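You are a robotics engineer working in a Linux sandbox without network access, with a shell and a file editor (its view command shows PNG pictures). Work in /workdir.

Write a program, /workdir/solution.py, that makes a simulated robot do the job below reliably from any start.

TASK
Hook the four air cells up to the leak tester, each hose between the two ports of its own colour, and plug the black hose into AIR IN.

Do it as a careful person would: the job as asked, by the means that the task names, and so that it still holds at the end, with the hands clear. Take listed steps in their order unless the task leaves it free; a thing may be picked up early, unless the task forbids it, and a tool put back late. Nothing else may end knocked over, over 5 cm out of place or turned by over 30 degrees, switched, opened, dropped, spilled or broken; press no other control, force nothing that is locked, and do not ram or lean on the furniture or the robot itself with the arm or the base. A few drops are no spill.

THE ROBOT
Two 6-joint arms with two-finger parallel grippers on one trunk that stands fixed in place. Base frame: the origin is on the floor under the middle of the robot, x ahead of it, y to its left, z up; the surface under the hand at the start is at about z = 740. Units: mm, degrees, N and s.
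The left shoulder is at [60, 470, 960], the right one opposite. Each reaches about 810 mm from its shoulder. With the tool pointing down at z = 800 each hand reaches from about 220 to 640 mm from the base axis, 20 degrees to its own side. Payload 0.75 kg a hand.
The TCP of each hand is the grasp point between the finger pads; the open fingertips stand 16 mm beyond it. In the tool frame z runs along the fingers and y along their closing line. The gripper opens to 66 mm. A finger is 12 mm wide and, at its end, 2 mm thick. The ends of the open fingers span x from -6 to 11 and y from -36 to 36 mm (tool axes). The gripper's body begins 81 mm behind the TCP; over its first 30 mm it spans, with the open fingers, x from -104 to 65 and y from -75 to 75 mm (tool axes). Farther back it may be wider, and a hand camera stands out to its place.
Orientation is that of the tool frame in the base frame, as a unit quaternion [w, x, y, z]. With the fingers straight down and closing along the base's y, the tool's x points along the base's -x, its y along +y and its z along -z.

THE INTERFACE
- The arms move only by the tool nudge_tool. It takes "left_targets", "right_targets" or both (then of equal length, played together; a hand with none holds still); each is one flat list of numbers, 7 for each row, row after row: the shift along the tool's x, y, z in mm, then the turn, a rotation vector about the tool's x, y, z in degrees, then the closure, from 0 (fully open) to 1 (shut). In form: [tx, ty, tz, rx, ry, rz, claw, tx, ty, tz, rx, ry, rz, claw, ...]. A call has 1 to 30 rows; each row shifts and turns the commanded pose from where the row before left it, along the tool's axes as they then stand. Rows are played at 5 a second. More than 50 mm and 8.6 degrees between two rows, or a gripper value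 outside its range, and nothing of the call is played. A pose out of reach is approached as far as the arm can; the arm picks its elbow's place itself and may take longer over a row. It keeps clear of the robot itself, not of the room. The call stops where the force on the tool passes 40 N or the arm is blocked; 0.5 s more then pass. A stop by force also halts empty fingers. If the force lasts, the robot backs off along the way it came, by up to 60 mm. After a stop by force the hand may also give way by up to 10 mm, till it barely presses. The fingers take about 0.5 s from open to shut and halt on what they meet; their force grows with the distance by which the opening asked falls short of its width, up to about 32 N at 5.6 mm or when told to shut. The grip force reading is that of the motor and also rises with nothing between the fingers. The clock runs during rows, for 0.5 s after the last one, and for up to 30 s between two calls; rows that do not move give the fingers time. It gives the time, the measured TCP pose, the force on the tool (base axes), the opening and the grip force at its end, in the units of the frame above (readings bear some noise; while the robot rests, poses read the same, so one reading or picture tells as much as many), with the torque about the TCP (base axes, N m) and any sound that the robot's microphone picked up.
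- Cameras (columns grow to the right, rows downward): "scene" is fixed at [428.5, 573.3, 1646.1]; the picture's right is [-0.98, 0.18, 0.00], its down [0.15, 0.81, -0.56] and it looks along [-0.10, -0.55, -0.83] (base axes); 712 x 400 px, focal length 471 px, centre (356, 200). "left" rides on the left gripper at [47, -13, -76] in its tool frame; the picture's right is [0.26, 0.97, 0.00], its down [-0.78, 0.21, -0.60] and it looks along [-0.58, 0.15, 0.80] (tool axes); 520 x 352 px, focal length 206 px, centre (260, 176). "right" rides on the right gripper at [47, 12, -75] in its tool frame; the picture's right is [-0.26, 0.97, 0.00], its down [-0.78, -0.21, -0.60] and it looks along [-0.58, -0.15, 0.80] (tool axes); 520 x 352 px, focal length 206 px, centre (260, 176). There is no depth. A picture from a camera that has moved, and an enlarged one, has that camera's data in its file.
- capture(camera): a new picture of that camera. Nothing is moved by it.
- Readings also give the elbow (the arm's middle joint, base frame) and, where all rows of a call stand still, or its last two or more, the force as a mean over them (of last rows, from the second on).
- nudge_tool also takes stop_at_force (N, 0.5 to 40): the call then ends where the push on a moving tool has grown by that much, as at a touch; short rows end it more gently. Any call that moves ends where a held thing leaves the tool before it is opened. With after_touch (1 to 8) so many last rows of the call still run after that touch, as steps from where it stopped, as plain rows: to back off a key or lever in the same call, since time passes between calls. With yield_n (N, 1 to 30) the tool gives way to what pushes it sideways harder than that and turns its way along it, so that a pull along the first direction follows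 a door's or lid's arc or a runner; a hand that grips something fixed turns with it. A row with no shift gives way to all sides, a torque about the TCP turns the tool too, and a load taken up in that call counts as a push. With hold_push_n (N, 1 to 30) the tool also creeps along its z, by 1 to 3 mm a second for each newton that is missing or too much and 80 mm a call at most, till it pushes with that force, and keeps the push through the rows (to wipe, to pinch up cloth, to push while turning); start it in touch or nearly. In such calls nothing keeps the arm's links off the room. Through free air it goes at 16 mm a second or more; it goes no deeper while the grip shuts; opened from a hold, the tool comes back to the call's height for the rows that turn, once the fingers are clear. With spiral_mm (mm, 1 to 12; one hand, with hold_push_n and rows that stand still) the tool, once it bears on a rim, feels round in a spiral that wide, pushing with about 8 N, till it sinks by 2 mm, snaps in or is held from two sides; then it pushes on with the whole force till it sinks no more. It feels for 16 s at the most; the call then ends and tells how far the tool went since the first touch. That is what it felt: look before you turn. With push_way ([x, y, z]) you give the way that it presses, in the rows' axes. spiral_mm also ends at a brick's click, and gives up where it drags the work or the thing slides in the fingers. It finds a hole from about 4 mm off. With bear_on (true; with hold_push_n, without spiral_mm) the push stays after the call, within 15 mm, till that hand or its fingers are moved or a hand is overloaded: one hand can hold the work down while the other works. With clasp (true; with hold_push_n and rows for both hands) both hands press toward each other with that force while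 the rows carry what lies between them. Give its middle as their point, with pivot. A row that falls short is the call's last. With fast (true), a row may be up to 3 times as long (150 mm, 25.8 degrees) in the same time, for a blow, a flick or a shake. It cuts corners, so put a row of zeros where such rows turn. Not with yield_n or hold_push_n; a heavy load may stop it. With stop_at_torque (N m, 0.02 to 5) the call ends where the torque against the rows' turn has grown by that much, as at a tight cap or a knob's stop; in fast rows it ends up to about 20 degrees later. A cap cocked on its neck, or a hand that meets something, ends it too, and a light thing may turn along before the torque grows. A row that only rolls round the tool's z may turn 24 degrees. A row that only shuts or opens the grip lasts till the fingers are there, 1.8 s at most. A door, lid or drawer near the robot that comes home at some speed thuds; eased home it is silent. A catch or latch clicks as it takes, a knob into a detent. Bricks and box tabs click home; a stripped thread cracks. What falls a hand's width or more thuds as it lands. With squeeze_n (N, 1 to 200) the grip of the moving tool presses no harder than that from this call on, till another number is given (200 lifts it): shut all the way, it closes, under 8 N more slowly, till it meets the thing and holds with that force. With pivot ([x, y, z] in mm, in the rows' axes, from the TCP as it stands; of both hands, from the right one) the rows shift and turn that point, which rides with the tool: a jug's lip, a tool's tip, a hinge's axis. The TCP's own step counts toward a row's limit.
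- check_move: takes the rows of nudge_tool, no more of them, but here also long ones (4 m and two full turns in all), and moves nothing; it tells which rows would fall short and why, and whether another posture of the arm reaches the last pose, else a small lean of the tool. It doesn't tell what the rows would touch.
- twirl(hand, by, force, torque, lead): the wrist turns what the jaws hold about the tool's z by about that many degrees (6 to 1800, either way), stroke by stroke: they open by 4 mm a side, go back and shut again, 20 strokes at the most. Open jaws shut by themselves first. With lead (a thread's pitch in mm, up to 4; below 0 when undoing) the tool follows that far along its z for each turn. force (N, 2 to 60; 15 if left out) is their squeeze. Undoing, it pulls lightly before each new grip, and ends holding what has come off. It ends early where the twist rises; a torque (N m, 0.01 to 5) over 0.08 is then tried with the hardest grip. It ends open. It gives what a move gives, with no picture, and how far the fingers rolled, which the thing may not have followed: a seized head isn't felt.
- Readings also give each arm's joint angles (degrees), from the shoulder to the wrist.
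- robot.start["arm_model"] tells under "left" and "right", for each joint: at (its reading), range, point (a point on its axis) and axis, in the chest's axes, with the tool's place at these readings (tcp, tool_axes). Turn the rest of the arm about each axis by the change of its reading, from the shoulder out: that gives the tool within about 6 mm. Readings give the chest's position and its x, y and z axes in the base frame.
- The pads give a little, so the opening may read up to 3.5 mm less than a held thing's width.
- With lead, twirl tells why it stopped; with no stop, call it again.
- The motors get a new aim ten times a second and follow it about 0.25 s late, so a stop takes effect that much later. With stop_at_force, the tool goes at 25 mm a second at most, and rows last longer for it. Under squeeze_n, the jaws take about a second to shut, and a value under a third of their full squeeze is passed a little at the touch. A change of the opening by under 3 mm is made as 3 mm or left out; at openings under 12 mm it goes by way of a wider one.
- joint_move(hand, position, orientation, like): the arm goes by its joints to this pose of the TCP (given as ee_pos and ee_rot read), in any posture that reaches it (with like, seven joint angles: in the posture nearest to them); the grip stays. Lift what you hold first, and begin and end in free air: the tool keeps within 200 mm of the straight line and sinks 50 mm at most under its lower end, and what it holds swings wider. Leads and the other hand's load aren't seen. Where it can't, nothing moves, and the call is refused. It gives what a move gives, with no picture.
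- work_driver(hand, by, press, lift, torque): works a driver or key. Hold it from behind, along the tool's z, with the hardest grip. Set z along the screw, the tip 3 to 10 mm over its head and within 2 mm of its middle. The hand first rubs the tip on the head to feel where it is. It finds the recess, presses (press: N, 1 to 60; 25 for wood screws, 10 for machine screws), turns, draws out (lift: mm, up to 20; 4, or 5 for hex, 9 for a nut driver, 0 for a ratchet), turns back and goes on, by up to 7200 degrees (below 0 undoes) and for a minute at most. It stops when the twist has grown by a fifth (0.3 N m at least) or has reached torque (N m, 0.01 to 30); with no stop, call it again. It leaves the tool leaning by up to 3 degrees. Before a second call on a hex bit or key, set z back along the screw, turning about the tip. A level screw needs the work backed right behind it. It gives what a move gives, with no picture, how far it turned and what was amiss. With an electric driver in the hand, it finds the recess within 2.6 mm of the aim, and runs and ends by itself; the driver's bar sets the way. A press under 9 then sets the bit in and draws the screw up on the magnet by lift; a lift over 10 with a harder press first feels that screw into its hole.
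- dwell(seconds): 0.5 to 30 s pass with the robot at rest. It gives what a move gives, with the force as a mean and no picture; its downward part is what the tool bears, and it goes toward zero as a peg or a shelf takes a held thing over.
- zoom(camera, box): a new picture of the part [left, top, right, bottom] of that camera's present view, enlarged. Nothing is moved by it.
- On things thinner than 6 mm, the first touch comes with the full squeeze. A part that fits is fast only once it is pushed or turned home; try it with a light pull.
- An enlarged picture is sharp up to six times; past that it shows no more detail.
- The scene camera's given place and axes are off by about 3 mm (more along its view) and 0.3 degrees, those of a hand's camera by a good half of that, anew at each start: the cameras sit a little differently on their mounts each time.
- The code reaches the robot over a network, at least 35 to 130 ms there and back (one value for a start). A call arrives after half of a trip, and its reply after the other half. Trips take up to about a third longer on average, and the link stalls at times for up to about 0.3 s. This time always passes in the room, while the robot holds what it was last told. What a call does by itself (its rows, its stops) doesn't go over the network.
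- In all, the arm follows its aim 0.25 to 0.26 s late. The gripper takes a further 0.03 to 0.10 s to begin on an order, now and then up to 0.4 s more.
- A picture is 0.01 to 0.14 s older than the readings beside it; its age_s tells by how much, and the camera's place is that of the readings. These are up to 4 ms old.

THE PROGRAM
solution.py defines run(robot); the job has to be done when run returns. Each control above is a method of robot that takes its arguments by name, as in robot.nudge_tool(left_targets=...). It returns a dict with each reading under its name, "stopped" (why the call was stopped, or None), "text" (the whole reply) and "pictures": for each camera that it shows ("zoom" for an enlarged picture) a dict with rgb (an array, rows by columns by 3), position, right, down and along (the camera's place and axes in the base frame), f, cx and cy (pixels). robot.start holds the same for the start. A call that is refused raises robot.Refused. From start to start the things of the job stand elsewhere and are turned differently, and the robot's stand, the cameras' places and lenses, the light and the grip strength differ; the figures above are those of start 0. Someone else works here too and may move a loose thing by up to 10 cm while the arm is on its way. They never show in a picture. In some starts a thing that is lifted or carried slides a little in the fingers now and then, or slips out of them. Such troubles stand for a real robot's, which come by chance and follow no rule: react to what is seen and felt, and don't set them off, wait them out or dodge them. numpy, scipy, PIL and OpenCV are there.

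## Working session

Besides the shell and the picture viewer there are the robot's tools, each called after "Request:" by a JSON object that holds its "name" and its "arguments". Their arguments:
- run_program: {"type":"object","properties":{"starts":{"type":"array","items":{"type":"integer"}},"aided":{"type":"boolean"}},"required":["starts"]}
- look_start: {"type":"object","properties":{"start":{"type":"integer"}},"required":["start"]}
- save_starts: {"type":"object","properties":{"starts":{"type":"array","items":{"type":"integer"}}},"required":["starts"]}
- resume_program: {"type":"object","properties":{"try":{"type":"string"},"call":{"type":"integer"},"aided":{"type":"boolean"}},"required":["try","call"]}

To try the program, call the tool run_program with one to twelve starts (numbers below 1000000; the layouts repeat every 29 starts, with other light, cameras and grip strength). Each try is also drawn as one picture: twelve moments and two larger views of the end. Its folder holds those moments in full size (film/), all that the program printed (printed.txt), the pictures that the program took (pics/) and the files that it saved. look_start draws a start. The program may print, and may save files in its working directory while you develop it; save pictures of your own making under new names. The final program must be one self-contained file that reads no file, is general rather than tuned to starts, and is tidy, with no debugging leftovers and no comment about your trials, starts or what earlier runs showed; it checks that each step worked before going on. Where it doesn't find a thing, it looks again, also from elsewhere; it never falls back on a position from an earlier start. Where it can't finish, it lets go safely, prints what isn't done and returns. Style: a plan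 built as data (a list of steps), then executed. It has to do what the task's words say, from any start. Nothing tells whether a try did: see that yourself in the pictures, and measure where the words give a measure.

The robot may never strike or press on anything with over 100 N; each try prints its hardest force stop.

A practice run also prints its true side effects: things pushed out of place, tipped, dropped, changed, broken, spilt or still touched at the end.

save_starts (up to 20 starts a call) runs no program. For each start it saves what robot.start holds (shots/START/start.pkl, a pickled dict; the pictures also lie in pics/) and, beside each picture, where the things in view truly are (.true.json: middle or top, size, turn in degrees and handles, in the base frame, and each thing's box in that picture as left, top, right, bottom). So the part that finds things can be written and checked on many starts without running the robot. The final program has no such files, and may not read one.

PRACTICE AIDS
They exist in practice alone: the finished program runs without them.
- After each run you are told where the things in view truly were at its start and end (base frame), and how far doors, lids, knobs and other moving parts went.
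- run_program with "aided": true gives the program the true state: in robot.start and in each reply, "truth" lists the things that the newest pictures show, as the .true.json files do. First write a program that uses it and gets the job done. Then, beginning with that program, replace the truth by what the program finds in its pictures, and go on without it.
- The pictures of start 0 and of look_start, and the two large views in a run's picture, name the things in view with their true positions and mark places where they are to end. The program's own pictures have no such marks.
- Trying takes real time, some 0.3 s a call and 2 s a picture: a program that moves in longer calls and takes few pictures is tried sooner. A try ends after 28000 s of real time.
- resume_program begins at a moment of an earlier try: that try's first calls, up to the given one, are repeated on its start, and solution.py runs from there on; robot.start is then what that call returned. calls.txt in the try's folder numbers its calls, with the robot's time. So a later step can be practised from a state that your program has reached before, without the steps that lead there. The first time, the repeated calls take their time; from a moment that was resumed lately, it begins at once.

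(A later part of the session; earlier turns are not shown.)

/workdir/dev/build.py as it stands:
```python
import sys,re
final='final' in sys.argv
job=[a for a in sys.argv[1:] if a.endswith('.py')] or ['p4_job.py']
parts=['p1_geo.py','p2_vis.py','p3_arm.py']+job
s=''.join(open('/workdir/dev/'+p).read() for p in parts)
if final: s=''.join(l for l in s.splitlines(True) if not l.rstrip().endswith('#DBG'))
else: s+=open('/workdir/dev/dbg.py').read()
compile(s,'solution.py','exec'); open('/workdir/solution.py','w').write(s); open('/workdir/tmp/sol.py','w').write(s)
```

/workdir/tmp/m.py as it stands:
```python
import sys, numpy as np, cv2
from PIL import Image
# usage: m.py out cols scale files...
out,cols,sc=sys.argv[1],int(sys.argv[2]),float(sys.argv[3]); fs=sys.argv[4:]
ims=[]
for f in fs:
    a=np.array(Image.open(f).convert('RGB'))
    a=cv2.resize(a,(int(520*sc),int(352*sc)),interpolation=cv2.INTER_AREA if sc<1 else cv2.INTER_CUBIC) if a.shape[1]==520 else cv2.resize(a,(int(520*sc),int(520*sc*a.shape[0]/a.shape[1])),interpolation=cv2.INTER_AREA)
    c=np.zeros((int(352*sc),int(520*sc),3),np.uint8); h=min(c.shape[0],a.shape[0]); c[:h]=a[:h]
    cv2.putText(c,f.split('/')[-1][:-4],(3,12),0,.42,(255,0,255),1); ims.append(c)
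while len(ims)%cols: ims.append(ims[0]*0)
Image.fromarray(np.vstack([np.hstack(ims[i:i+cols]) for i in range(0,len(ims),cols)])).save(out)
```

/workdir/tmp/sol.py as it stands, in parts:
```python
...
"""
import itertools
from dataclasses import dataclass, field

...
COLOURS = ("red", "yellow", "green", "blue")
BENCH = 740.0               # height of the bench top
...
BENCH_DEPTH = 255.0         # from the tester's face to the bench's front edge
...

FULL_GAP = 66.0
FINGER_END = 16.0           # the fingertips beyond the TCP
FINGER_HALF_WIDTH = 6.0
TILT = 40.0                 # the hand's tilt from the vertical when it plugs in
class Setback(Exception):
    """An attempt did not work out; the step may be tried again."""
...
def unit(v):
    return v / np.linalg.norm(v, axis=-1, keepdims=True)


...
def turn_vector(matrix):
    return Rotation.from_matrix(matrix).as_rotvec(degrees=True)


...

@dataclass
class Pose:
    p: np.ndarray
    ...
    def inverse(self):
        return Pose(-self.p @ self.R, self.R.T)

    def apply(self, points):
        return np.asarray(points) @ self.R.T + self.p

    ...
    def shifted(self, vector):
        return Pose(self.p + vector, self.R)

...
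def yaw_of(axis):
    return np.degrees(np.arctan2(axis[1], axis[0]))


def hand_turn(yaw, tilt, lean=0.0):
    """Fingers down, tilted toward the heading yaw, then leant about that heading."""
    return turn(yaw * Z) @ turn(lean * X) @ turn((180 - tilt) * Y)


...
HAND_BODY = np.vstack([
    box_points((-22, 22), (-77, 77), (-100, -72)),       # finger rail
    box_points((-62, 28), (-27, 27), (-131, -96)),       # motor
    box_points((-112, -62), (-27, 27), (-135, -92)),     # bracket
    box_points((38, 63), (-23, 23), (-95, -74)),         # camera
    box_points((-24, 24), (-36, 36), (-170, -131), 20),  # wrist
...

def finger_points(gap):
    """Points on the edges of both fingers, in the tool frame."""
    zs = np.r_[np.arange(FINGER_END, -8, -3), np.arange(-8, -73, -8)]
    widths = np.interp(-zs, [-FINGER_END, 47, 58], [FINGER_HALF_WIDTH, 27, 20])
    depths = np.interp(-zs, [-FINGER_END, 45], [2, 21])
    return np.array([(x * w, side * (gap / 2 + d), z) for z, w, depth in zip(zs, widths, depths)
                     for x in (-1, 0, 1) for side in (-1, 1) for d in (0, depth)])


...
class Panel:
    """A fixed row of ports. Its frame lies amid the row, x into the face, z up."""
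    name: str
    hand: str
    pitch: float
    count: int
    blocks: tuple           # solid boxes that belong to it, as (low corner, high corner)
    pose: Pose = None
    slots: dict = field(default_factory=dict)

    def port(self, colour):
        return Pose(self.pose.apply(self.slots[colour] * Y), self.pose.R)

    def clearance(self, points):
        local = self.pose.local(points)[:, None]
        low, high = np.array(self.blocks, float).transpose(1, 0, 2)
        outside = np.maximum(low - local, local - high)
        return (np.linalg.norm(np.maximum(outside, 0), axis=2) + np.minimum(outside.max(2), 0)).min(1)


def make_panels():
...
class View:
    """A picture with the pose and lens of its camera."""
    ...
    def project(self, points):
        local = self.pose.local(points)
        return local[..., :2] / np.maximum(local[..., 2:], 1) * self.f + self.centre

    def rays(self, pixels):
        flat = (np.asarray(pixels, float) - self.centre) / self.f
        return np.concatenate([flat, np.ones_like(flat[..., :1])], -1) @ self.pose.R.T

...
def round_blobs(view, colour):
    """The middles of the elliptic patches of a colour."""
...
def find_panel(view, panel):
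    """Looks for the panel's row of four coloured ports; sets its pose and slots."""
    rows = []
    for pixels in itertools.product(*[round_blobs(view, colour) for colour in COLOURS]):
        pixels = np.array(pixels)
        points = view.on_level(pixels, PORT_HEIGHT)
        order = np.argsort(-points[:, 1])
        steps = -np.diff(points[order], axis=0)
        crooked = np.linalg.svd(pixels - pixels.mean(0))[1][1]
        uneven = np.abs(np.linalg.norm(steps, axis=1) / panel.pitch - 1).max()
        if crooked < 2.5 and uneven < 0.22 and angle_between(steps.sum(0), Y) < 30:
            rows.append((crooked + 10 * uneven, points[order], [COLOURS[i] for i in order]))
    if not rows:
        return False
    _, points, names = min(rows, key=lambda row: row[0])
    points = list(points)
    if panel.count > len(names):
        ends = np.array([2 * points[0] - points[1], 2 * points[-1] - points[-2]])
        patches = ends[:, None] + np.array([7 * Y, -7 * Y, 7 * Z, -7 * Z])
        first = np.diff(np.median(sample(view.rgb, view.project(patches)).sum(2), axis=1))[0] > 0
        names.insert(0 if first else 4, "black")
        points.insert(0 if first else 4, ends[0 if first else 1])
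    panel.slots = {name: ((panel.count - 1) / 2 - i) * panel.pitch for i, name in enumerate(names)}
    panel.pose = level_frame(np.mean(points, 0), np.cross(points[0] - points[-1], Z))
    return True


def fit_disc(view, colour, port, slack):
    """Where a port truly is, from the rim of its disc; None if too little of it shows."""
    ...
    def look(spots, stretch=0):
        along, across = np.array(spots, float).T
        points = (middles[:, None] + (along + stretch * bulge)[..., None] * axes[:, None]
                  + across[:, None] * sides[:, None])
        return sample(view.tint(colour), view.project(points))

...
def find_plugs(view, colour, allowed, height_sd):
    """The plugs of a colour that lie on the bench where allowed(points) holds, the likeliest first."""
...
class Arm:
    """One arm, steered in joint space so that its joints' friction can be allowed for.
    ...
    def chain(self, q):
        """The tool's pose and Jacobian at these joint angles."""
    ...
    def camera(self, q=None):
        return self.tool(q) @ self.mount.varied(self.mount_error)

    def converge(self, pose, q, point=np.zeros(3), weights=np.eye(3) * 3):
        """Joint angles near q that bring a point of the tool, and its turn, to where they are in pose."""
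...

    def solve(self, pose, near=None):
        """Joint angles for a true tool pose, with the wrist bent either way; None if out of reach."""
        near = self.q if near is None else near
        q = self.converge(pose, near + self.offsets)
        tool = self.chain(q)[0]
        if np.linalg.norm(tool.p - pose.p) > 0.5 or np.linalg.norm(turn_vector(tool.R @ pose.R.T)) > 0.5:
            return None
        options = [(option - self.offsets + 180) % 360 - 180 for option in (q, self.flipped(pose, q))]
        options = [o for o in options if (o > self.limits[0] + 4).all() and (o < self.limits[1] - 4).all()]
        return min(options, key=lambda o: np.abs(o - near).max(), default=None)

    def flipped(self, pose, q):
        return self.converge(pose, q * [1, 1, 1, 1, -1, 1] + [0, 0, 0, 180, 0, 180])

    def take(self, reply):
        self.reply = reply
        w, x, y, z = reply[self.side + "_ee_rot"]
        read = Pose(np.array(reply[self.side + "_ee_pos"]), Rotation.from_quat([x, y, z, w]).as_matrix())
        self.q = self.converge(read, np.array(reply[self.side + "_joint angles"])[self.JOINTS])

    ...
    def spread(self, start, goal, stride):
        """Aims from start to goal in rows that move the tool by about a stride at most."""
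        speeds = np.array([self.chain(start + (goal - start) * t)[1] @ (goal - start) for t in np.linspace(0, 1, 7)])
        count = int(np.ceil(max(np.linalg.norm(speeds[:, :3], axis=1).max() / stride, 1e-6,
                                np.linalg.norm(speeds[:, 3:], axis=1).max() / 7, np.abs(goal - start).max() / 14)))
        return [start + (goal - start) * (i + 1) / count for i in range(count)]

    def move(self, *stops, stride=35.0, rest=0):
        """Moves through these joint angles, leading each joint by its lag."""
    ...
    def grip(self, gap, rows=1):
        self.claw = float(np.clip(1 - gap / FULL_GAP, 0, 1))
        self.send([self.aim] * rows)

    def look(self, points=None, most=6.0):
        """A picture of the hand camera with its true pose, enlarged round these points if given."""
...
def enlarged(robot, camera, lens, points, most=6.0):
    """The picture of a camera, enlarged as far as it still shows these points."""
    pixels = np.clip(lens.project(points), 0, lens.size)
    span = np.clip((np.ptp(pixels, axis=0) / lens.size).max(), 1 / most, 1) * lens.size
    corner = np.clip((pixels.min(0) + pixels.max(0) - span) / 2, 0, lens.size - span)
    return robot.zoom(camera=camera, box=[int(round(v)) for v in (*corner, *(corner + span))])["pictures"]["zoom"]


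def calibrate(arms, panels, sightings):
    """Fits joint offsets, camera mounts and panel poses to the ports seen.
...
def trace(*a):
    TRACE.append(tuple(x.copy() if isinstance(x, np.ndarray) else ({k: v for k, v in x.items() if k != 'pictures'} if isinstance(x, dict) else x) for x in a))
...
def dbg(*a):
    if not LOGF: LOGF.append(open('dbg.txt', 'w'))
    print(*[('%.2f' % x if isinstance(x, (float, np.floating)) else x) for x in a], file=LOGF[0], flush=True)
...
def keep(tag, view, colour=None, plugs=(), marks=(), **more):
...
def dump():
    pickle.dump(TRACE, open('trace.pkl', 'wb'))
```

```bash
cd /workdir
python3 - <<'E'
import re
p='/workdir/dev/p3_arm.py'; s=open(p).read()
a=s.index('    def solve('); b=s.index('    def take(')
s=s[:a]+'''    def solve(self, pose, near=None):
        """Joint angles for a true tool pose; None if the arm does not get there with ease."""
        if near is None:
            way = pose.apply(-WRIST * Z) - self.pivots[1]
            near = np.array([-self.sign * yaw_of(way), 10, 80, 0, 70, 0])
        q = self.converge(pose, near + self.offsets)
        tool = self.chain(q)[0]
        if np.linalg.norm(tool.p - pose.p) > 0.5 or np.linalg.norm(turn_vector(tool.R @ pose.R.T)) > 0.5:
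            return None
        if np.sin(np.radians(q[4])) < 0:
            q = self.converge(pose, q * [1, 1, 1, 1, -1, 1] + [0, 0, 0, 180, 0, 180])
        q = (q - self.offsets + 180) % 360 - 180
        return q if self.room(q) > 0 else None

    def room(self, q):
        """How many degrees the joints are from their limits and from a straight elbow or wrist."""
        return min((q - self.limits[0]).min() - 4, (self.limits[1] - q).min() - 4, q[2] - 20, q[4] - 12)

'''+s[b:]
open(p,'w').write(s)
p='/workdir/dev/p1_geo.py'; s=open(p).read()
s=s.replace('FULL_GAP = 66.0\n','FULL_GAP = 66.0\nWRIST = 200.0               # from the TCP back to the wrist joint\n')
open(p,'w').write(s)
E
python3 dev/build.py empty.py && cat > tmp/t2.py <<'E'
from sol import *
import json
class Rb:
    def __init__(s,i): s.start=pickle.load(open(f'/workdir/shots/{i}/start.pkl','rb'))
r=Rb(0); arms={h:Arm(r,h) for h in ('left','right')}
t0=time.time();n=0
for x,y in ((450,56),(570,180),(570,30),(450,200)):
    t,k=make_panels(); t.pose=Pose(np.array([x,y,780.]),np.eye(3)); k.pose=Pose(np.array([x,y-352,780.]),np.eye(3))
    for P,ys,h in ((t,[116,0,-58,-116],'left'),(t,[0,-58,-116],'right'),(k,[126,42,-42,-126],'right')):
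        a=arms[h]
        for s in ys:
            o=[]
            for l in (-45,-30,-15,0,15,30,45):
                q=a.solve(Pose(P.pose.p+[-15,s,5],hand_turn(0,40,l))); n+=1
                o.append('     -     ' if q is None else '%2d(%4d,%2d)'%(a.room(q),q[3],q[4]))
            print(x,y,P.name[0],h[0],'%4d'%s,*o)
print((time.time()-t0)/n)
for h,hd,p in (('left',90,(350,200)),('left',0,(430,280)),('right',-90,(350,-450)),('right',-90,(250,-560)),('right',-90,(480,-600))):
    print(h,hd,p,arms[h].solve(Pose(np.array([*p,756.]),hand_turn(hd,40))))
E
cd tmp && python3 t2.py
```

```text
450 56 t l  116      -      11(-159,23)  8(-110,20) 18( -76,30) 29( -64,44) 23( -60,59) 16( -60,72)
450 56 t l    0 11(-159,27)      -      14( -72,26) 21( -56,41) 15( -51,57)  7( -50,73)      -     
450 56 t l  -58 10(-143,22)  8( -90,20) 18( -58,32) 13( -48,49)  4( -46,67)      -           -     
450 56 t l -116      -      12( -68,24)  9( -48,40)  0( -41,60)      -           -           -     
450 56 t r    0      -           -           -       1( -42,59)  9( -48,40) 11( -69,23)  1(-120,18)
450 56 t r  -58      -           -       5( -46,66) 13( -48,48) 18( -59,32)  7( -91,19) 10(-144,22)
450 56 t r -116      -       7( -51,73) 15( -51,57) 21( -56,41) 14( -72,26)      -      10(-160,27)
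450 56 r r  126 16( -60,72) 23( -60,59) 28( -64,44) 18( -76,30)  8(-109,20) 11(-158,23)      -     
450 56 r r   42 24( -68,64) 30( -70,51) 25( -78,37) 13( -98,25)      -           -      10( 160,45)
450 56 r r  -42 30( -80,58) 33( -85,45) 20( -98,32) 10(-127,22)      -      14( 156,34) 29( 141,50)
450 56 r r -126 33( -96,53) 29(-105,41) 17(-124,29)  0(-160,22) 14( 156,26) 26( 132,38) 34( 120,51)
570 180 t l  116 23( 132,35)  7( 141,19)      -       4( -85,16) 18( -75,30) 23( -73,45) 18( -74,58)
570 180 t l    0 13( 152,25)      -           -      15( -60,27) 19( -58,42) 13( -59,57)  5( -62,70)
570 180 t l  -58  8( 162,20)      -       5( -60,17) 17( -52,34) 12( -51,50)  4( -53,65)      -     
570 180 t l -116      -           -      12( -48,24) 10( -45,42)  2( -45,60)      -           -     
570 180 t r    0      -           -           -           -           -           -           -     
570 180 t r  -58      -           -           -           -           -           -           -     
570 180 t r -116      -           -           -           -           -           -           -     
570 180 r r  126      -           -           -       6( -42,45) 12( -45,27)      -           -     
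570 180 r r   42      -       5( -54,64) 13( -52,49) 18( -53,33)  4( -62,16)      -       8( 161,20)
570 180 r r  -42 10( -65,66) 16( -62,53) 22( -62,39) 11( -66,23)      -       0( 163,12) 16( 146,28)
570 180 r r -126 18( -74,58) 23( -73,44) 18( -75,30)  3( -85,15)      -       7( 140,19) 23( 132,35)
570 30 t l  116 10( 158,22)      -       2( -67,14) 19( -55,31) 15( -54,46)  8( -56,62)  0( -60,75)
570 30 t l    0      -       0( -59,12) 10( -43,29)  3( -41,48)      -           -           -     
570 30 t l  -58      -       5( -40,20)      -           -           -           -           -     
570 30 t l -116      -           -           -           -           -           -           -     
570 30 t r    0      -           -           -           -           -       4( -40,21)      -     
570 30 t r  -58      -           -           -       3( -40,49)  9( -42,30)  0( -58,12)      -     
570 30 t r -116      -           -       6( -47,56) 13( -47,39)  9( -52,21)      -       0( 170,16)
570 30 r r  126  7( -63,68) 14( -60,55) 20( -60,40) 13( -63,25)      -           -      15( 149,27)
570 30 r r   42 16( -72,59) 22( -70,46) 20( -72,32)  5( -80,17)      -       5( 145,17) 21( 135,33)
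570 30 r r  -42 22( -83,52) 27( -83,39) 12( -87,24)      -           -      12( 126,24) 27( 120,39)
570 30 r r -126 26( -97,47) 20( -99,32)  6(-107,18)      -       3( 120,15) 17( 108,29) 27( 105,44)
450 200 t l  116 24( 146,49)  9( 161,33)  4(-166,22) 11(-119,23) 21( -92,33) 34( -81,46) 28( -76,59)
450 200 t l    0      -       3(-167,25)  5(-121,20) 16( -83,28) 30( -68,42) 26( -63,56) 19( -62,69)
450 200 t l  -58      -      10(-149,22)  9( -98,21) 21( -70,33) 26( -60,47) 20( -57,62) 12( -58,76)
450 200 t l -116  4(-166,30)      -      12( -79,24) 24( -60,38) 19( -53,54) 12( -52,69)  3( -55,84)
450 200 t r    0      -           -           -           -           -           -           -     
450 200 t r  -58      -           -           -           -           -           -       1( -71,20)
450 200 t r -116      -           -           -           -       3( -43,45)  9( -59,27)      -     
450 200 r r  126      -       0( -49,79) 10( -48,62) 17( -51,45) 17( -64,29)  7(-102,19) 12(-151,24)
450 200 r r   42  8( -56,80) 15( -54,66) 22( -56,51) 24( -64,36) 10( -87,22)  4(-137,20)      -     
450 200 r r  -42 18( -62,70) 25( -63,56) 30( -67,42) 16( -81,28)  8(-118,20)  5(-165,25)      -     
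450 200 r r -126 26( -71,62) 32( -74,49) 24( -83,36) 12(-106,24)      -           -      15( 155,47)
0.004148724017205176
left 90 (350, 200) [ 53.94  49.83  81.65 -22.37  83.18 153.61]
left 0 (430, 280) [  38.16   29.99  129.43 -117.12   26.49  150.82]
right -90 (350, -450) [ 27.12  31.45 125.25 -44.98  53.97 154.14]
right -90 (250, -560) None
right -90 (480, -600) [ -0.18  40.52 102.61 -54.5   52.08 130.44]
```

```bash
cd /workdir && cat > tmp/t3.py <<'E'
from sol import *
class Rb:
    def __init__(s,i): s.start=pickle.load(open(f'/workdir/shots/{i}/start.pkl','rb'))
r=Rb(0); arms={h:Arm(r,h) for h in ('left','right')}
for a in arms.values(): a.limits[0,5]=-999;a.limits[1,5]=999
def j6(h,p,hd,tl,ln=0):
    q=arms[h].solve(Pose(np.array([*p,756.]),hand_turn(hd,tl,ln)))
    return '  -' if q is None else '%3d'%(q[5]%360)
for y in (-330,-420,-500,-580,-640):
    print(y,' | '.join(' '.join(j6('right',(x,y),hd,tl) for hd,tl in ((-75,40),(-90,40),(-105,40),(-90,25))) for x in (220,280,340,400,480)))
for y in (120,200,280,320):
    print(y,' | '.join(' '.join(j6('left',(x,y),hd,tl) for hd,tl in ((75,40),(90,40),(105,40),(90,25))) for x in (220,280,340,400,480)))
for s in (126,42,-42,-126): print([arms['right'].solve(Pose(np.array([450,-296+s,785.]),hand_turn(0,40,l))) for l in (-30,-15)])
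E
cd tmp && python3 t3.py
```

```text
-330 165 167 170 162 | 158 161 165 154 | 151 155 159 147 | 144 148 153 140 | 133 138 144 132
-420 172 170 170 162 | 164 163 164 153 | 155 155 157 144 | 146 147 151 136 | 134 137 142 127
-500 185 177 172 165 | 171 165 163 151 | 158 155 155 140 | 147 146 148 131 | 133 135 138 121
-580 195 184 175 166 | 176 168 162 147 | 161 155 152 133 | 147 144 144 123 | 131 131 134 113
-640 190 183 173 159 | 175 167 160 140 | 160 153 149 126 | 145 141 140 116 | 128 127 129 106
120 158 165 174 164 | 152 159 168 158 | 145 153 162 152 | 138   -   - 146 |   -   -   -   -
200 160 166 172 163 | 154 160 167 157 | 148 154 162 151 | 141 148 155 145 | 131   -   - 136
280 163 166 171 162 | 157 161 166 156 | 150 154 160 149 | 143 148 154 142 | 133 138 145 134
320 164 167 170 162 | 158 161 165 155 | 151 155 159 148 | 144 148 153 141 | 133 138 145 132
[array([ 55.23,  44.01,  92.21, -60.51,  59.  ,  84.36]), array([ 52.41,  38.1 , 100.84, -63.85,  44.57,  96.01])]
[array([ 48.22,  36.24, 109.84, -71.04,  50.93,  93.12]), array([ 44.36,  30.99, 116.65, -78.01,  37.16, 106.14])]
[array([ 38.59,  30.64, 123.52, -85.7 ,  44.59, 102.46]), array([ 33.3 ,  25.85, 128.72, -97.53,  31.52, 118.  ])]
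[array([  25.5 ,   26.98,  133.37, -105.06,   40.13,  112.26]), array([  18.57,   22.66,  136.71, -122.49,   27.73,  131.07])]
```

```bash
cd /workdir && python3 - <<'E'
p='/workdir/dev/p2_vis.py'; s=open(p).read()
a=s.index('    points = list(points)\n'); b=s.index('    panel.slots =')
s=s[:a]+'''    if panel.count > len(names):        # AIR IN is the tester's leftmost port
        names, points = ["black"] + names, np.vstack([2 * points[0] - points[1], points])
'''+s[b:]
s+='''

def among_fingers(view, gap, beyond):
    """A test for points that a finger hides or, within beyond mm, stands behind."""
    def test(points):
        ends = view.tool.local(points)
        sights = unit(ends - view.tool.local(view.pose.p))
        x, y, z = (ends[:, None] + np.arange(-60.0, beyond, 1.0)[:, None] * sights[:, None]).transpose(2, 0, 1)
        width, depth = finger_section(z)
        outward = np.abs(y) - gap / 2
        return ((z < FINGER_END + 1) & (np.abs(x) < width + 1) & (outward > -0.7) & (outward < depth + 1)).any(1)
    return test
'''
open(p,'w').write(s)
p='/workdir/dev/p1_geo.py'; s=open(p).read()
a=s.index('def finger_points'); b=s.index('@dataclass\nclass Panel')
s=s[:a]+'''def finger_section(z):
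    """Half the width and the thickness of a finger at this place along the tool."""
    return (np.interp(-z, [-FINGER_END, 47, 58], [FINGER_HALF_WIDTH, 27, 20]),
            np.interp(-z, [-FINGER_END, 45], [2, 21]))


@functools.lru_cache
def finger_points(gap):
    """Points on the edges of both fingers, in the tool frame."""
    zs = np.r_[np.arange(FINGER_END, -8, -3), np.arange(-8, -73, -8)]
    return np.array([(x * w, side * (gap / 2 + d), z) for z, w, depth in zip(zs, *finger_section(zs))
                     for x in (-1, 0, 1) for side in (-1, 1) for d in (0, depth)])


'''+s[b:]
s=s.replace('import itertools\n','import functools\nimport itertools\n')
s=s.replace('''    slots: dict = field(default_factory=dict)
''','''    slots: dict = field(default_factory=dict)
    plugged: set = field(default_factory=set)
''')
s=s.replace('''        low, high = np.array(self.blocks, float).transpose(1, 0, 2)
''','''        plugs = [((-38, self.slots[c] - 8, -8), (0, self.slots[c] + 8, 8)) for c in self.plugged]
        low, high = np.array([*self.blocks, *plugs], float).transpose(1, 0, 2)
''')
s=s.replace('@dataclass\nclass Panel','@dataclass(eq=False)\nclass Panel').replace('@dataclass\nclass Pose','@dataclass(eq=False)\nclass Pose')
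open(p,'w').write(s)
E
cat > dev/p4_job.py <<'E'


# ---------------------------------------------------------------- the cell

class Cell:
    """The two arms and the two panels: where they are and how to move among them."""
    TRAVEL_HEIGHT = 850.0

    def __init__(self, robot):
        self.robot = robot
        self.arms = {side: Arm(robot, side) for side in ("left", "right")}
        self.panels = make_panels()
        self.tester, self.rack = self.panels
        self.sightings = []

    def clearance(self, tool, gap):
        """How far the hand at this pose is from the panels, and its body from the bench."""
        body = tool.apply(HAND_BODY)
        points = np.vstack([body, tool.apply(finger_points(gap))])
        return min([body[:, 2].min() - BENCH - 15] + [p.clearance(points).min() for p in self.panels if p.pose])

    def raised(self, arm, q):
        """Joint angles for the same hand turn, high enough to travel and away from the panels."""
        tool = arm.tool(q)
        rise = max(0.0, self.TRAVEL_HEIGHT - tool.p[2])
        for back in (0, 20, 40, 60, 80):
            pose = tool.shifted(rise * Z - back * X)
            if self.clearance(pose, 30) > 35:
                break
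        return arm.converge(pose, q + arm.offsets) - arm.offsets if rise + back else q

    def travel(self, arm, goal):
        """Moves up, across and down to the goal by a way that is clear."""
        start, end = self.raised(arm, arm.q), self.raised(arm, goal)
        hubs = [arm.solve(Pose(np.array([290, arm.sign * y, 930]), hand_turn(0, 10))) for y in (150, 300)]
        for way in [[start, end]] + [[start, hub, end] for hub in hubs]:
            tools = [arm.tool(q) for a, b in zip(way, way[1:]) for q in arm.spread(a, b, 25)]
            if all(self.clearance(t, 30) > 15 and t.p[2] > self.TRAVEL_HEIGHT - 35 for t in tools):
                return arm.move(*way, goal)
        raise Setback("no clear way for the %s arm" % arm.side)

    def park(self, *arms):
        for arm in arms or self.arms.values():
            goal = arm.solve(Pose(np.array([110, arm.sign * 190, 1100]), hand_turn(-60 * arm.sign, 0)))
            if np.abs(goal - arm.q).max() > 8:
                self.travel(arm, goal)

    def survey(self, panel):
        """Finds a panel and calibrates its arm on the ports."""
        arm = self.arms[panel.hand]
        arm.grip(FULL_GAP)
        middle = 130 if panel is self.tester else -260
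        for x, y in ((300, 0), (330, 70), (330, -70), (250, 0), (370, 0)):
            self.travel(arm, arm.solve(Pose(np.array([x, middle + y, 960]), hand_turn(0, 30, 10 * arm.sign))))
            view = arm.look()
            keep("survey", view)  #DBG
            if find_panel(view, panel):
                break
        else:
            raise Setback("the %s's ports were not found" % panel.name)
        self.sight(arm, view, panel)
        options = []
        for yaw, tilt, lean, distance in itertools.product((-40, -15, 15, 40), (10, 30, 50), (-30, 0, 30), (170, 250)):
            pose = arm.gaze(panel.pose.p, hand_turn(yaw, tilt, lean), distance)
            q = arm.solve(pose)
            if q is not None and pose.p[2] > 830 and abs(q[3]) < 110 and self.clearance(pose, FULL_GAP) > 45:
                options.append(q)
        taken = [arm.q]
        for _ in range(5):
            taken.append(max(options, key=lambda q: np.linalg.norm(np.array(taken) - q, axis=1).min()))
        del taken[0]
        while taken:
            self.travel(arm, taken.pop(np.linalg.norm(np.array(taken) - arm.q, axis=1).argmin()))
            self.sight(arm, arm.look(), panel)
        self.park(arm)

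    def sight(self, arm, view, panel):
        """Adds the ports that a picture shows to the calibration."""
        marks = []  #DBG
        for colour in COLOURS:
            port = panel.port(colour)
            expected = view.project(port.p)
            blob = min(round_blobs(view, colour), key=lambda b: np.linalg.norm(b - expected), default=None)
            if blob is not None and np.linalg.norm(blob - expected) < 60:
                guess = view.pose.p + view.rays(blob) * view.pose.local(port.p)[2]
                disc = fit_disc(view, colour, Pose(guess, port.R), 3)
                if disc:
                    self.sightings.append((arm, view, panel, colour, view.project(disc.p)))
                    marks.append(disc.p)  #DBG
        keep("cal", view, marks=marks)  #DBG
        error = calibrate(list(self.arms.values()), [p for p in self.panels if p.pose], self.sightings)
        dbg("cal", arm.side, len(marks), error, arm.offsets, arm.mount_error, panel.pose.p, yaw_of(panel.pose.R[:, 0]))  #DBG

    def on_bench(self, points):
        """Whether points lie on the free part of the bench before the panels."""
        local = self.tester.pose.local(points)
        clear = np.minimum(*[p.clearance(points) for p in self.panels])
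        return (local[:, 0] > -BENCH_DEPTH - 30) & (local[:, 0] < 60) & (np.abs(local[:, 1] + 220) < 620) & (clear > -12)

    def overview(self, panel):
        """The scene camera's picture of the bench before a panel."""
        self.park()
        corners = panel.pose.apply([(x, y, -32) for x in (-BENCH_DEPTH - 20, 20)
                                    for y in ((-190, 260) if panel is self.tester else (-400, 130))])
        return View(enlarged(self.robot, "scene", View(self.robot.start["pictures"]["scene"]), corners))
E
cat > dev/x1.py <<'E'


def run(robot):
    try:
        cell = Cell(robot)
        for panel in cell.panels:
            cell.survey(panel)
        for panel in cell.panels:
            view = cell.overview(panel)
            found = []
            for colour in COLOURS + ("black",):
                for plug in find_plugs(view, colour, cell.on_bench, 0.5):
                    dbg(colour, plug.p, yaw_of(plug.R[:, 0]))
                    found.append(plug)
            keep("scene", view, plugs=found)
        trace("state", [(a.offsets, a.mount_error) for a in cell.arms.values()], [(p.pose.p, p.pose.R, p.slots) for p in cell.panels])
    finally:
        dump()
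E
python3 - <<'E'
p='/workdir/dev/p3_arm.py'; s=open(p).read()
s=s.replace('''    def take(self''','''    def gaze(self, point, hand, distance):
        """The tool pose with this turn from which the camera sees a point above the fingers."""
        return Pose(point - hand @ self.mount.apply(distance * unit(np.array([0, -0.6, 1]))), hand)

    def take(self''')
open(p,'w').write(s)
E
python3 dev/build.py p4_job.py x1.py && cat > tmp/t4.py <<'E'
from sol import *
class Rb:
    def __init__(s,i): s.start=pickle.load(open(f'/workdir/shots/{i}/start.pkl','rb'))
c=Cell(Rb(0))
for arm in c.arms.values():
    middle=130 if arm.sign>0 else -260
    for x, y in ((300, 0), (330, 70), (330, -70), (250, 0), (370, 0)):
        print(arm.solve(Pose(np.array([x, middle + y, 960]), hand_turn(0, 30, 10 * arm.sign))))
    print([arm.solve(Pose(np.array([290, arm.sign * y, 930]), hand_turn(0, 10))) for y in (150, 300)],arm.solve(Pose(np.array([110, arm.sign * 190, 1100]), hand_turn(-60 * arm.sign, 0))))
E
cd tmp; python3 t4.py
```

```text
[ 69.26  11.28 100.64 -33.77  69.4   79.12]
[ 60.44   2.5  112.45 -35.06  62.32  73.68]
[ 68.86  25.11  79.52 -32.52  75.3   74.61]
[ 76.32   8.71 104.23 -33.17  72.15  85.48]
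[ 60.4   16.53  92.96 -33.59  66.82  70.24]
[array([ 58.59,   7.96, 106.03,  -9.71,  61.13,  62.9 ]), array([ 41.01, -12.59, 130.17,  -7.95,  55.13,  45.13])] [ 79.9  -13.82  97.23   0.01  96.62  19.88]
[ 59.74  -9.28 126.03 -35.65  60.47  74.24]
[ 61.26   4.12 110.36 -34.89  63.12  74.02]
[ 45.02 -16.4  132.92 -35.12  53.01  61.26]
[ 69.42 -13.32 130.06 -34.89  65.48  82.16]
[ 48.83  -1.9  117.83 -35.21  55.46  64.28]
[array([ 58.62,   8.06, 105.87,  -9.7 ,  61.19,  62.87]), array([ 41.08, -12.48, 130.04,  -7.96,  55.16,  45.14])] [ 79.89 -13.71  97.12   0.01  96.63  19.82]
```

Request:
{"name": "run_program", "arguments": {"starts": [0,26,15]}}

```text
start 0: the program ran to its end; ended at 52 s after 30 calls; force stops 0; side effects: none; picture: runs/009_start0/film.png
truly, at the start (base frame, mm): green hose middle [238.0, -223.0, 743.0]; green hose plug middle [226.0, 95.0, 748.0], turned 5.0 degrees; green hose plug middle [246.0, -542.0, 748.0], turned -2.0 degrees; red hose middle [301.0, -154.0, 743.0]; red hose plug middle [306.0, 165.0, 748.0], turned 12.0 degrees; red hose plug middle [292.0, -472.0, 748.0], turned -10.0 degrees; blue hose middle [449.0, -280.0, 743.0]; blue hose plug middle [433.0, 38.0, 748.0], turned 4.0 degrees; blue hose plug middle [459.0, -599.0, 748.0], turned 1.0 degrees; yellow hose middle [379.0, -149.0, 743.0]; yellow hose plug middle [362.0, 169.0, 748.0], turned 6.0 degrees; yellow hose plug middle [392.0, -468.0, 748.0], turned -1.0 degrees; black hose middle [332.0, 302.0, 746.0]; black hose plug middle [390.0, 267.0, 748.0], turned 64.0 degrees
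truly, at the end (base frame, mm): green hose middle [238.0, -223.0, 743.0]; green hose plug middle [226.0, 95.0, 748.0], turned 5.0 degrees; green hose plug middle [246.0, -542.0, 748.0], turned -2.0 degrees; red hose middle [301.0, -154.0, 743.0]; red hose plug middle [306.0, 165.0, 748.0], turned 12.0 degrees; red hose plug middle [292.0, -472.0, 748.0], turned -10.0 degrees; blue hose middle [449.0, -280.0, 743.0]; blue hose plug middle [433.0, 38.0, 748.0], turned 4.0 degrees; blue hose plug middle [459.0, -599.0, 748.0], turned 1.0 degrees; yellow hose middle [379.0, -149.0, 743.0]; yellow hose plug middle [362.0, 169.0, 748.0], turned 6.0 degrees; yellow hose plug middle [392.0, -468.0, 748.0], turned -1.0 degrees; black hose middle [332.0, 302.0, 746.0]; black hose plug middle [390.0, 267.0, 748.0], turned 64.0 degrees

start 26: the program ran to its end; ended at 67 s after 44 calls; force stops 0; side effects: none; picture: runs/009_start26/film.png
truly, at the start (base frame, mm): green hose middle [433.0, -307.0, 743.0]; green hose plug middle [466.0, 2.0, 748.0], turned 130.0 degrees; green hose plug middle [403.0, -620.0, 748.0], turned -1.0 degrees; red hose middle [390.0, -221.0, 743.0]; red hose plug middle [387.0, 98.0, 748.0], turned 20.0 degrees; red hose plug middle [390.0, -539.0, 748.0], turned -5.0 degrees; blue hose middle [464.0, -203.0, 745.0]; blue hose plug middle [445.0, 109.0, 748.0], turned -11.0 degrees; blue hose plug middle [554.0, -506.0, 748.0], turned 24.0 degrees; yellow hose middle [509.0, -165.0, 743.0]; yellow hose plug middle [511.0, 154.0, 748.0], turned 3.0 degrees; yellow hose plug middle [502.0, -483.0, 748.0], turned -12.0 degrees; black hose middle [427.0, 264.0, 746.0]; black hose plug middle [478.0, 204.0, 748.0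], turned 62.0 degrees
truly, at the end (base frame, mm): green hose middle [433.0, -307.0, 743.0]; green hose plug middle [466.0, 2.0, 748.0], turned 130.0 degrees; green hose plug middle [403.0, -620.0, 748.0], turned -1.0 degrees; red hose middle [390.0, -221.0, 743.0]; red hose plug middle [387.0, 98.0, 748.0], turned 20.0 degrees; red hose plug middle [390.0, -539.0, 748.0], turned -5.0 degrees; blue hose middle [464.0, -203.0, 745.0]; blue hose plug middle [445.0, 109.0, 748.0], turned -11.0 degrees; blue hose plug middle [554.0, -506.0, 748.0], turned 24.0 degrees; yellow hose middle [509.0, -165.0, 743.0]; yellow hose plug middle [511.0, 154.0, 748.0], turned 3.0 degrees; yellow hose plug middle [502.0, -483.0, 748.0], turned -12.0 degrees; black hose middle [427.0, 264.0, 746.0]; black hose plug middle [478.0, 204.0, 748.0], turned 62.0 degrees

start 15: the program crashed; ended at 12 s after 11 calls; force stops 0; side effects: none; picture: runs/009_start15/film.png
truly, at the start (base frame, mm): green hose middle [407.0, -173.0, 747.0]; green hose plug middle [545.0, 105.0, 753.0], turned 164.0 degrees; green hose plug middle [371.0, -481.0, 748.0], turned -173.0 degrees; red hose middle [363.0, -26.0, 743.0]; red hose plug middle [334.0, 290.0, 748.0], turned 48.0 degrees; red hose plug middle [392.0, -340.0, 748.0], turned -71.0 degrees; blue hose middle [509.0, -234.0, 743.0]; blue hose plug middle [527.0, 73.0, 748.0], turned 14.0 degrees; blue hose plug middle [501.0, -544.0, 748.0], turned 16.0 degrees; yellow hose middle [508.0, -143.0, 744.0]; yellow hose plug middle [468.0, 171.0, 748.0], turned 6.0 degrees; yellow hose plug middle [545.0, -457.0, 748.0], turned 0.0 degrees; black hose middle [434.0, 336.0, 746.0]; black hose plug middle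 [498.0, 299.0, 748.0], turned 63.0 degrees
truly, at the end (base frame, mm): green hose middle [407.0, -173.0, 747.0]; green hose plug middle [545.0, 105.0, 753.0], turned 164.0 degrees; green hose plug middle [371.0, -481.0, 748.0], turned -173.0 degrees; red hose middle [363.0, -26.0, 743.0]; red hose plug middle [334.0, 290.0, 748.0], turned 48.0 degrees; red hose plug middle [392.0, -340.0, 748.0], turned -71.0 degrees; blue hose middle [509.0, -234.0, 743.0]; blue hose plug middle [527.0, 73.0, 748.0], turned 14.0 degrees; blue hose plug middle [501.0, -544.0, 748.0], turned 16.0 degrees; yellow hose middle [508.0, -143.0, 744.0]; yellow hose plug middle [468.0, 171.0, 748.0], turned 6.0 degrees; yellow hose plug middle [545.0, -457.0, 748.0], turned 0.0 degrees; black hose middle [434.0, 336.0, 746.0]; black hose plug middle [498.0, 299.0, 748.0], turned 63.0 degrees
Traceback (most recent call last):
  File "solution.py", line 747, in run
    cell.survey(panel)
    ~~~~~~~~~~~^^^^^^^
  File "solution.py", line 695, in survey
    raise Setback("the %s's ports were not found" % panel.name)
<run_path>.Setback: the tester's ports were not found
```

```bash
cd /workdir && cat runs/009_start0/dbg.txt | grep -v pic; grep -v pic runs/009_start26/dbg.txt; ls runs/009_start15 runs/009_start26; python3 tmp/m.py tmp/a.png 4 0.8 runs/009_start15/v*.jpg runs/009_start26/v00[1-7]*.jpg
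```

```text
cal left 4 0.02 [-0.    0.09  0.08  0.5   1.22 -1.46] [-0.   -0.05  0.06  0.    0.    0.01] [460.78  63.59 780.01] 1.88
cal left 3 0.02 [-0.    0.16  0.14 -0.    0.94 -1.71] [-0.01 -0.06  0.71  0.02 -0.    0.  ] [463.65  62.15 780.02] 1.19
cal left 2 0.02 [-0.    0.17  0.14 -0.05  0.91 -1.74] [ 0.24 -0.09  0.57  0.01  0.02  0.02] [463.78  62.27 780.02] 1.10
cal left 1 0.06 [-0.    0.14 -0.15 -0.39  0.59 -2.58] [-0.09 -1.71  2.62  0.04  0.05  0.05] [466.72  57.19 780.16] -0.01
cal left 3 0.07 [-0.    0.32 -0.4  -0.3   0.61 -2.46] [-0.51 -1.82  2.91  0.03  0.07  0.07] [466.81  55.97 780.24] 0.28
cal left 2 0.14 [-0.    0.79 -0.56 -0.56  0.9  -2.72] [ 0.46  0.79 -0.14  0.04 -0.08 -0.06] [465.21  57.73 780.97] -0.15
cal right 4 0.11 [-0.    0.11  0.11  3.57 -0.87  0.76] [ 0.   -0.18  0.23  0.02  0.    0.  ] [ 455.47 -291.74  780.02] 0.98
cal right 2 0.11 [-0.    0.28  0.17  3.38 -0.7   1.41] [-0.95  0.04 -0.5  -0.02 -0.07 -0.03] [ 454.64 -296.18  780.05] 0.58
cal right 3 0.11 [-0.    0.44  0.36  2.42 -0.88  2.58] [-1.62  0.64  3.8   0.05 -0.13 -0.06] [ 462.23 -300.83  780.13] 0.08
cal right 2 0.12 [-0.    0.43  0.26  2.37 -0.84  2.52] [-1.38 -0.16  3.83  0.01 -0.16 -0.09] [ 463.04 -300.25  780.17] 0.11
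cal right 3 0.11 [-0.    0.58 -0.06  2.07 -0.76  2.32] [-1.9  -0.65  4.65  0.22 -0.08 -0.02] [ 465.66 -298.67  780.55] 0.50
cal right 4 0.11 [-0.    0.5   0.02  2.06 -0.8   2.27] [-1.61 -0.64  4.87  0.24 -0.13 -0.06] [ 465.5  -298.82  780.65] 0.59
red [301.75 159.47 748.  ] 88.91
yellow [357.79 163.96 748.02] 92.78
green [221.77  88.94 748.02] 92.56
blue [429.74  33.38 748.01] 92.25
red [ 290.89 -477.68  748.  ] -91.19
yellow [ 390.78 -472.53  748.  ] -87.15
green [ 244.88 -547.69  748.  ] -86.84
blue [ 459.25 -602.49  748.01] -87.05
cal left 4 0.02 [-0.    0.07  0.05  2.06 -0.42  0.51] [-0.   -0.08  0.1   0.01 -0.   -0.  ] [557.16  41.25 780.01] -2.70
cal left 3 0.05 [-0.    0.25  0.16  1.96  0.08  2.75] [-0.22 -0.16 -0.68 -0.02  0.01  0.01] [558.96  49.58 780.02] -0.22
cal left 2 0.02 [-0.    0.23  0.17  1.77  0.33  2.94] [-0.79 -0.78 -1.89  0.05 -0.04 -0.02] [558.8   50.61 780.02] -0.18
cal left 2 0.03 [-0.    0.52 -0.23  1.63  0.38  2.81] [-0.84 -1.03 -1.8   0.03 -0.05 -0.03] [560.69  48.74 780.04] -0.44
cal left 3 0.07 [ 0.    0.47 -0.26  1.61  0.21  2.65] [-1.36 -1.13 -0.98  0.11  0.07  0.07] [561.12  47.49 780.14] -0.57
cal left 2 0.13 [-0.    0.46 -0.09  1.47  0.37  2.6 ] [-0.41 -0.47 -2.14  0.06 -0.1  -0.07] [560.38  49.5  780.43] -0.90
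cal right 4 0.11 [ 0.    0.04  0.05  2.34 -0.6   0.14] [ 0.   -0.08  0.1   0.01  0.    0.  ] [ 559.14 -316.5   780.01] -0.81
cal right 0 0.11 [-0.    0.04  0.05  2.34 -0.6   0.14] [ 0.   -0.08  0.1   0.01  0.    0.  ] [ 559.14 -316.5   780.01] -0.81
cal right 3 0.12 [-0.    0.12  0.32  1.47 -1.82 -0.53] [-0.23 -0.4   2.07  0.12  0.03  0.02] [ 566.8  -304.97  780.08] -0.06
cal right 2 0.12 [-0.    0.16  0.25  1.57 -1.93 -0.58] [0.29 0.37 3.99 0.03 0.07 0.04] [ 569.   -303.03  780.07] -0.20
cal right 4 0.08 [-0.    0.37 -0.08  1.25 -1.96 -0.61] [ 0.73 -0.27  6.18  0.21 -0.   -0.02] [ 572.52 -300.8   780.2 ] 0.09
cal right 3 0.09 [-0.    0.36 -0.07  1.25 -1.95 -0.61] [ 0.79 -0.29  6.18  0.21 -0.01 -0.02] [ 572.53 -300.79  780.21] 0.10
red [381.96  94.88 747.99] 90.29
yellow [505.12 150.79 747.98] 88.66
green [461.01  -0.71 748.  ] 97.90
blue [438.65 105.29 747.99] 78.64
red [ 387.47 -537.23  748.02] -87.34
yellow [ 498.39 -481.44  748.  ] -91.46
green [ 399.97 -617.59  748.01] -85.34
blue [ 550.06 -504.95  747.99] -68.93
runs/009_start15:
calls.txt
dbg.txt
film
film.png
pics
printed.txt
solution.py
trace.pkl
v001_survey.jpg
v002_survey.jpg
v003_survey.jpg
v004_survey.jpg
v005_survey.jpg

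runs/009_start26:
calls.txt
dbg.txt
film
film.png
pics
printed.txt
solution.py
trace.pkl
v001_survey.jpg
v002_survey.jpg
v003_survey.jpg
v004_survey.jpg
v005_survey.jpg
v006_cal.jpg
v007_cal.jpg
v008_cal.jpg
v009_cal.jpg
v010_cal.jpg
v011_cal.jpg
v012_survey.jpg
v013_survey.jpg
v014_survey.jpg
v015_survey.jpg
v016_cal.jpg
v017_cal.jpg
v018_cal.jpg
v019_cal.jpg
v020_cal.jpg
v021_cal.jpg
v022_scene.jpg
v023_scene.jpg
```

View /workdir/tmp/a.png

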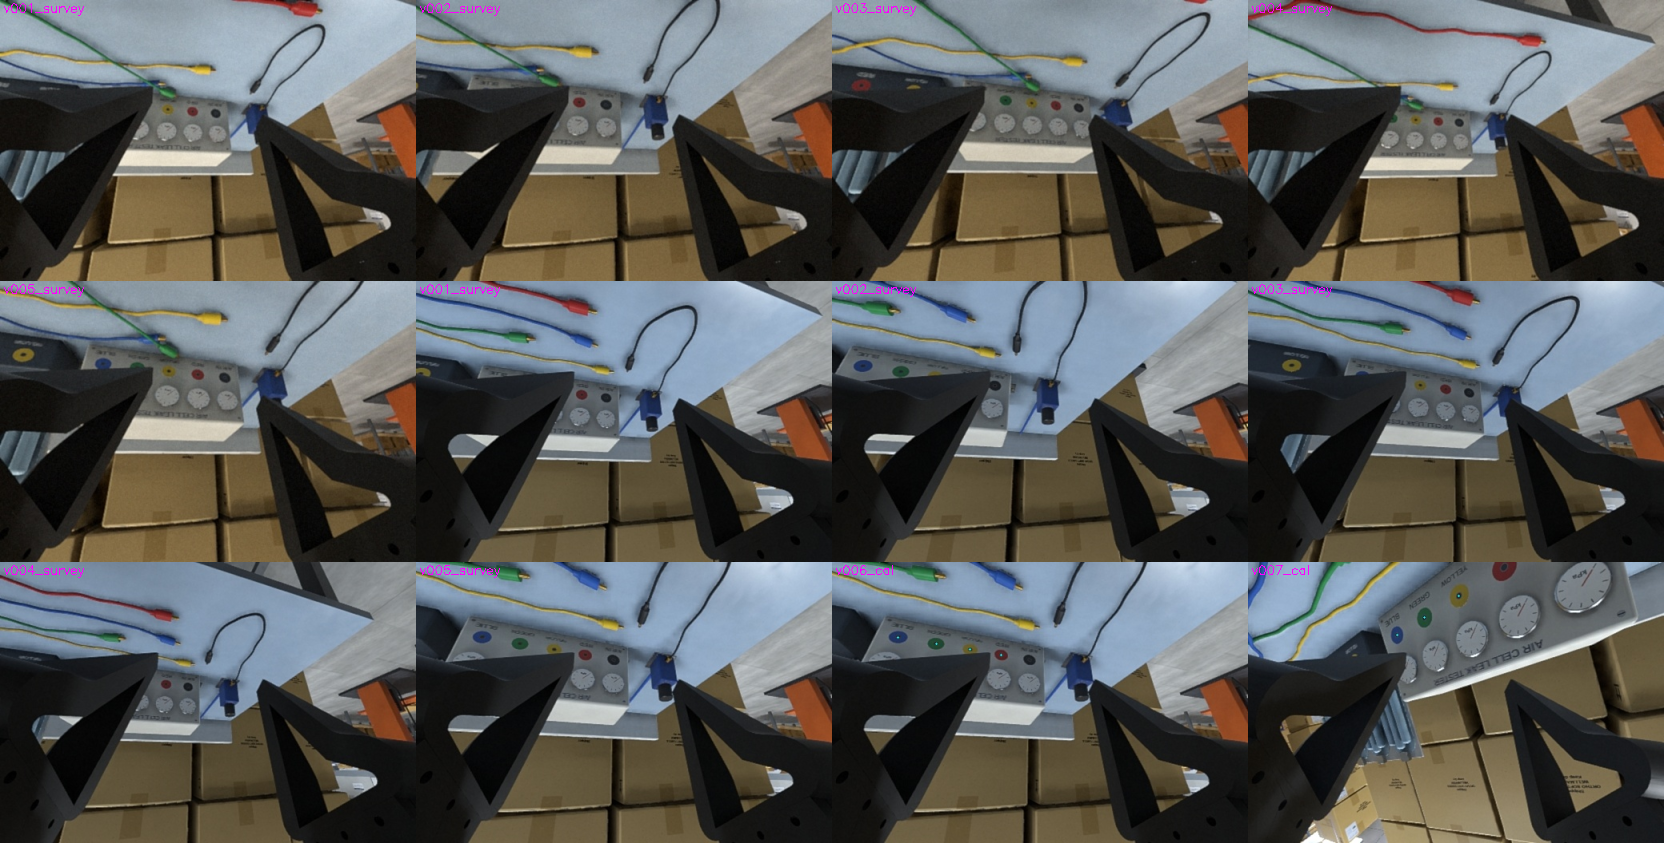

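```bash
cd /workdir
cat > tmp/t5.py <<'E'
from sol import *
import sol
sol.keep=lambda *a,**k:None; sol.dbg=lambda *a:None
class Rb:
    def __init__(s,st): s.start=st
for n in (0,8,14):
    st,LOG=pickle.load(open(f'/workdir/runs/007_start{n}/log.pkl','rb'))
    c=Cell(Rb(st)); last=None
    for k,t,cam,r in LOG:
        if k!='pic':
            if isinstance(r,dict) and 'left_ee_pos' in r:
                for a in c.arms.values(): a.take(r)
            continue
        if t in('survey','view'):
            a=c.arms[cam]; P=c.tester if cam=='left' else c.rack
            v=View(r['pictures'][cam]); v.joints=a.converge(v.pose@a.mount.inverse(),a.q); v.pose=a.camera(v.joints); v.tool=a.tool(v.joints)
            if t=='survey': print(find_panel(v,P))
            c.sight(a,v,P)
    print(n,len(c.sightings),calibrate(list(c.arms.values()),c.panels,c.sightings))
    for a,P in zip(c.arms.values(),c.panels): print(a.offsets,a.mount_error,P.pose.p,yaw_of(P.pose.R[:,0]))
    for P in c.panels:
        p0=dict(P.slots)
        for sc in (.99,.995,1,1.005,1.01):
            P.slots={k:v*sc for k,v in p0.items()}
            calibrate(list(c.arms.values()),c.panels,c.sightings)
            e=np.array([v.project(p.port(col).p)-px for a,v,p,col,px in c.sightings if p is P]); a=c.arms[P.hand]
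            print('   ',P.name,sc,'%.3f'%np.sqrt(np.mean(np.minimum(e**2,1))),a.mount_error[:3],P.pose.p)
        P.slots=p0
E
cd tmp; time python3 t5.py; cd ..; python3 tmp/m.py tmp/a.png 2 1.6 runs/009_start0/v*scene.jpg runs/009_start26/v*scene.jpg
```

```text
True
True
0 163 0.11116933963583993
[-0.    0.75 -0.55 -0.52  0.88 -2.23] [ 0.29  2.31 -0.54  0.28 -0.06 -0.04] [464.68  57.18 781.73] 0.3087926731128347
[-0.    0.6   0.07  2.14 -0.76  2.39] [-2.18  1.08  4.22  0.35 -0.1  -0.03] [ 463.97 -299.84  781.1 ] 0.4117765117908217
    tester 0.99 0.267 [0.41 1.44 1.56] [464.82  56.99 781.7 ]
    tester 0.995 0.260 [0.35 1.88 0.51] [464.75  57.08 781.72]
    tester 1 0.256 [ 0.29  2.31 -0.54] [464.68  57.18 781.73]
    tester 1.005 0.255 [ 0.25  2.75 -1.59] [464.61  57.27 781.73]
    tester 1.01 0.258 [ 0.22  3.19 -2.65] [464.55  57.37 781.73]
    rack 0.99 0.164 [-2.16 -0.28  6.26] [ 463.87 -299.88  781.04]
    rack 0.995 0.156 [-2.17  0.4   5.24] [ 463.92 -299.86  781.07]
    rack 1 0.155 [-2.18  1.08  4.22] [ 463.97 -299.84  781.1 ]
    rack 1.005 0.160 [-2.17  1.76  3.19] [ 464.   -299.83  781.13]
    rack 1.01 0.170 [-2.15  2.43  2.15] [ 464.03 -299.82  781.15]
True
True
8 146 0.10663596626126355
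[-0.    0.48  0.06  2.06  0.3  -2.84] [0.87 1.02 1.77 0.   0.11 0.07] [508.18 147.83 780.49] -0.6366325303854042
[-0.    0.39  0.41  1.66 -2.75 -2.09] [-0.4  -1.43  1.14 -0.05  0.11  0.08] [ 517.36 -201.6   779.88] 0.6690048273470898
    tester 0.99 0.166 [ 0.86 -0.23  3.92] [508.67 147.23 780.33]
    tester 0.995 0.157 [0.87 0.39 2.84] [508.43 147.53 780.41]
    tester 1 0.156 [0.87 1.02 1.77] [508.18 147.83 780.49]
    tester 1.005 0.163 [0.87 1.66 0.69] [507.92 148.13 780.55]
    tester 1.01 0.177 [ 0.87  2.29 -0.4 ] [507.66 148.44 780.6 ]
    rack 0.99 0.207 [-0.53 -2.62  2.79] [ 517.22 -202.35  779.73]
    rack 0.995 0.190 [-0.48 -2.03  1.96] [ 517.29 -201.98  779.8 ]
    rack 1 0.180 [-0.4  -1.43  1.14] [ 517.36 -201.6   779.88]
    rack 1.005 0.177 [-0.32 -0.81  0.33] [ 517.42 -201.23  779.95]
    rack 1.01 0.182 [-0.23 -0.2  -0.49] [ 517.46 -200.87  780.03]
True
TrueTraceback (most recent call last):
  File "/workdir/tmp/t5.py", line 18, in <module>
    c.sight(a,v,P)
    ~~~~~~~^^^^^^^
  File "/workdir/tmp/sol.py", line 718, in sight
    blob = min(round_blobs(view, colour), key=lambda b: np.linalg.norm(b - expected), default=None)
               ~~~~~~~~~~~^^^^^^^^^^^^^^
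  File "/workdir/tmp/sol.py", line 261, in round_blobs
    if abs(area / (np.pi * short * long / 4) - 1) < 0.1 and short > 0.3 * long:
           ~~~~~^~~~~~~~~~~~~~~~~~~~~~~~~~~~
ZeroDivisionError: float division by zero

real	2m3.157s
user	2m22.097s
sys	0m0.723s
```

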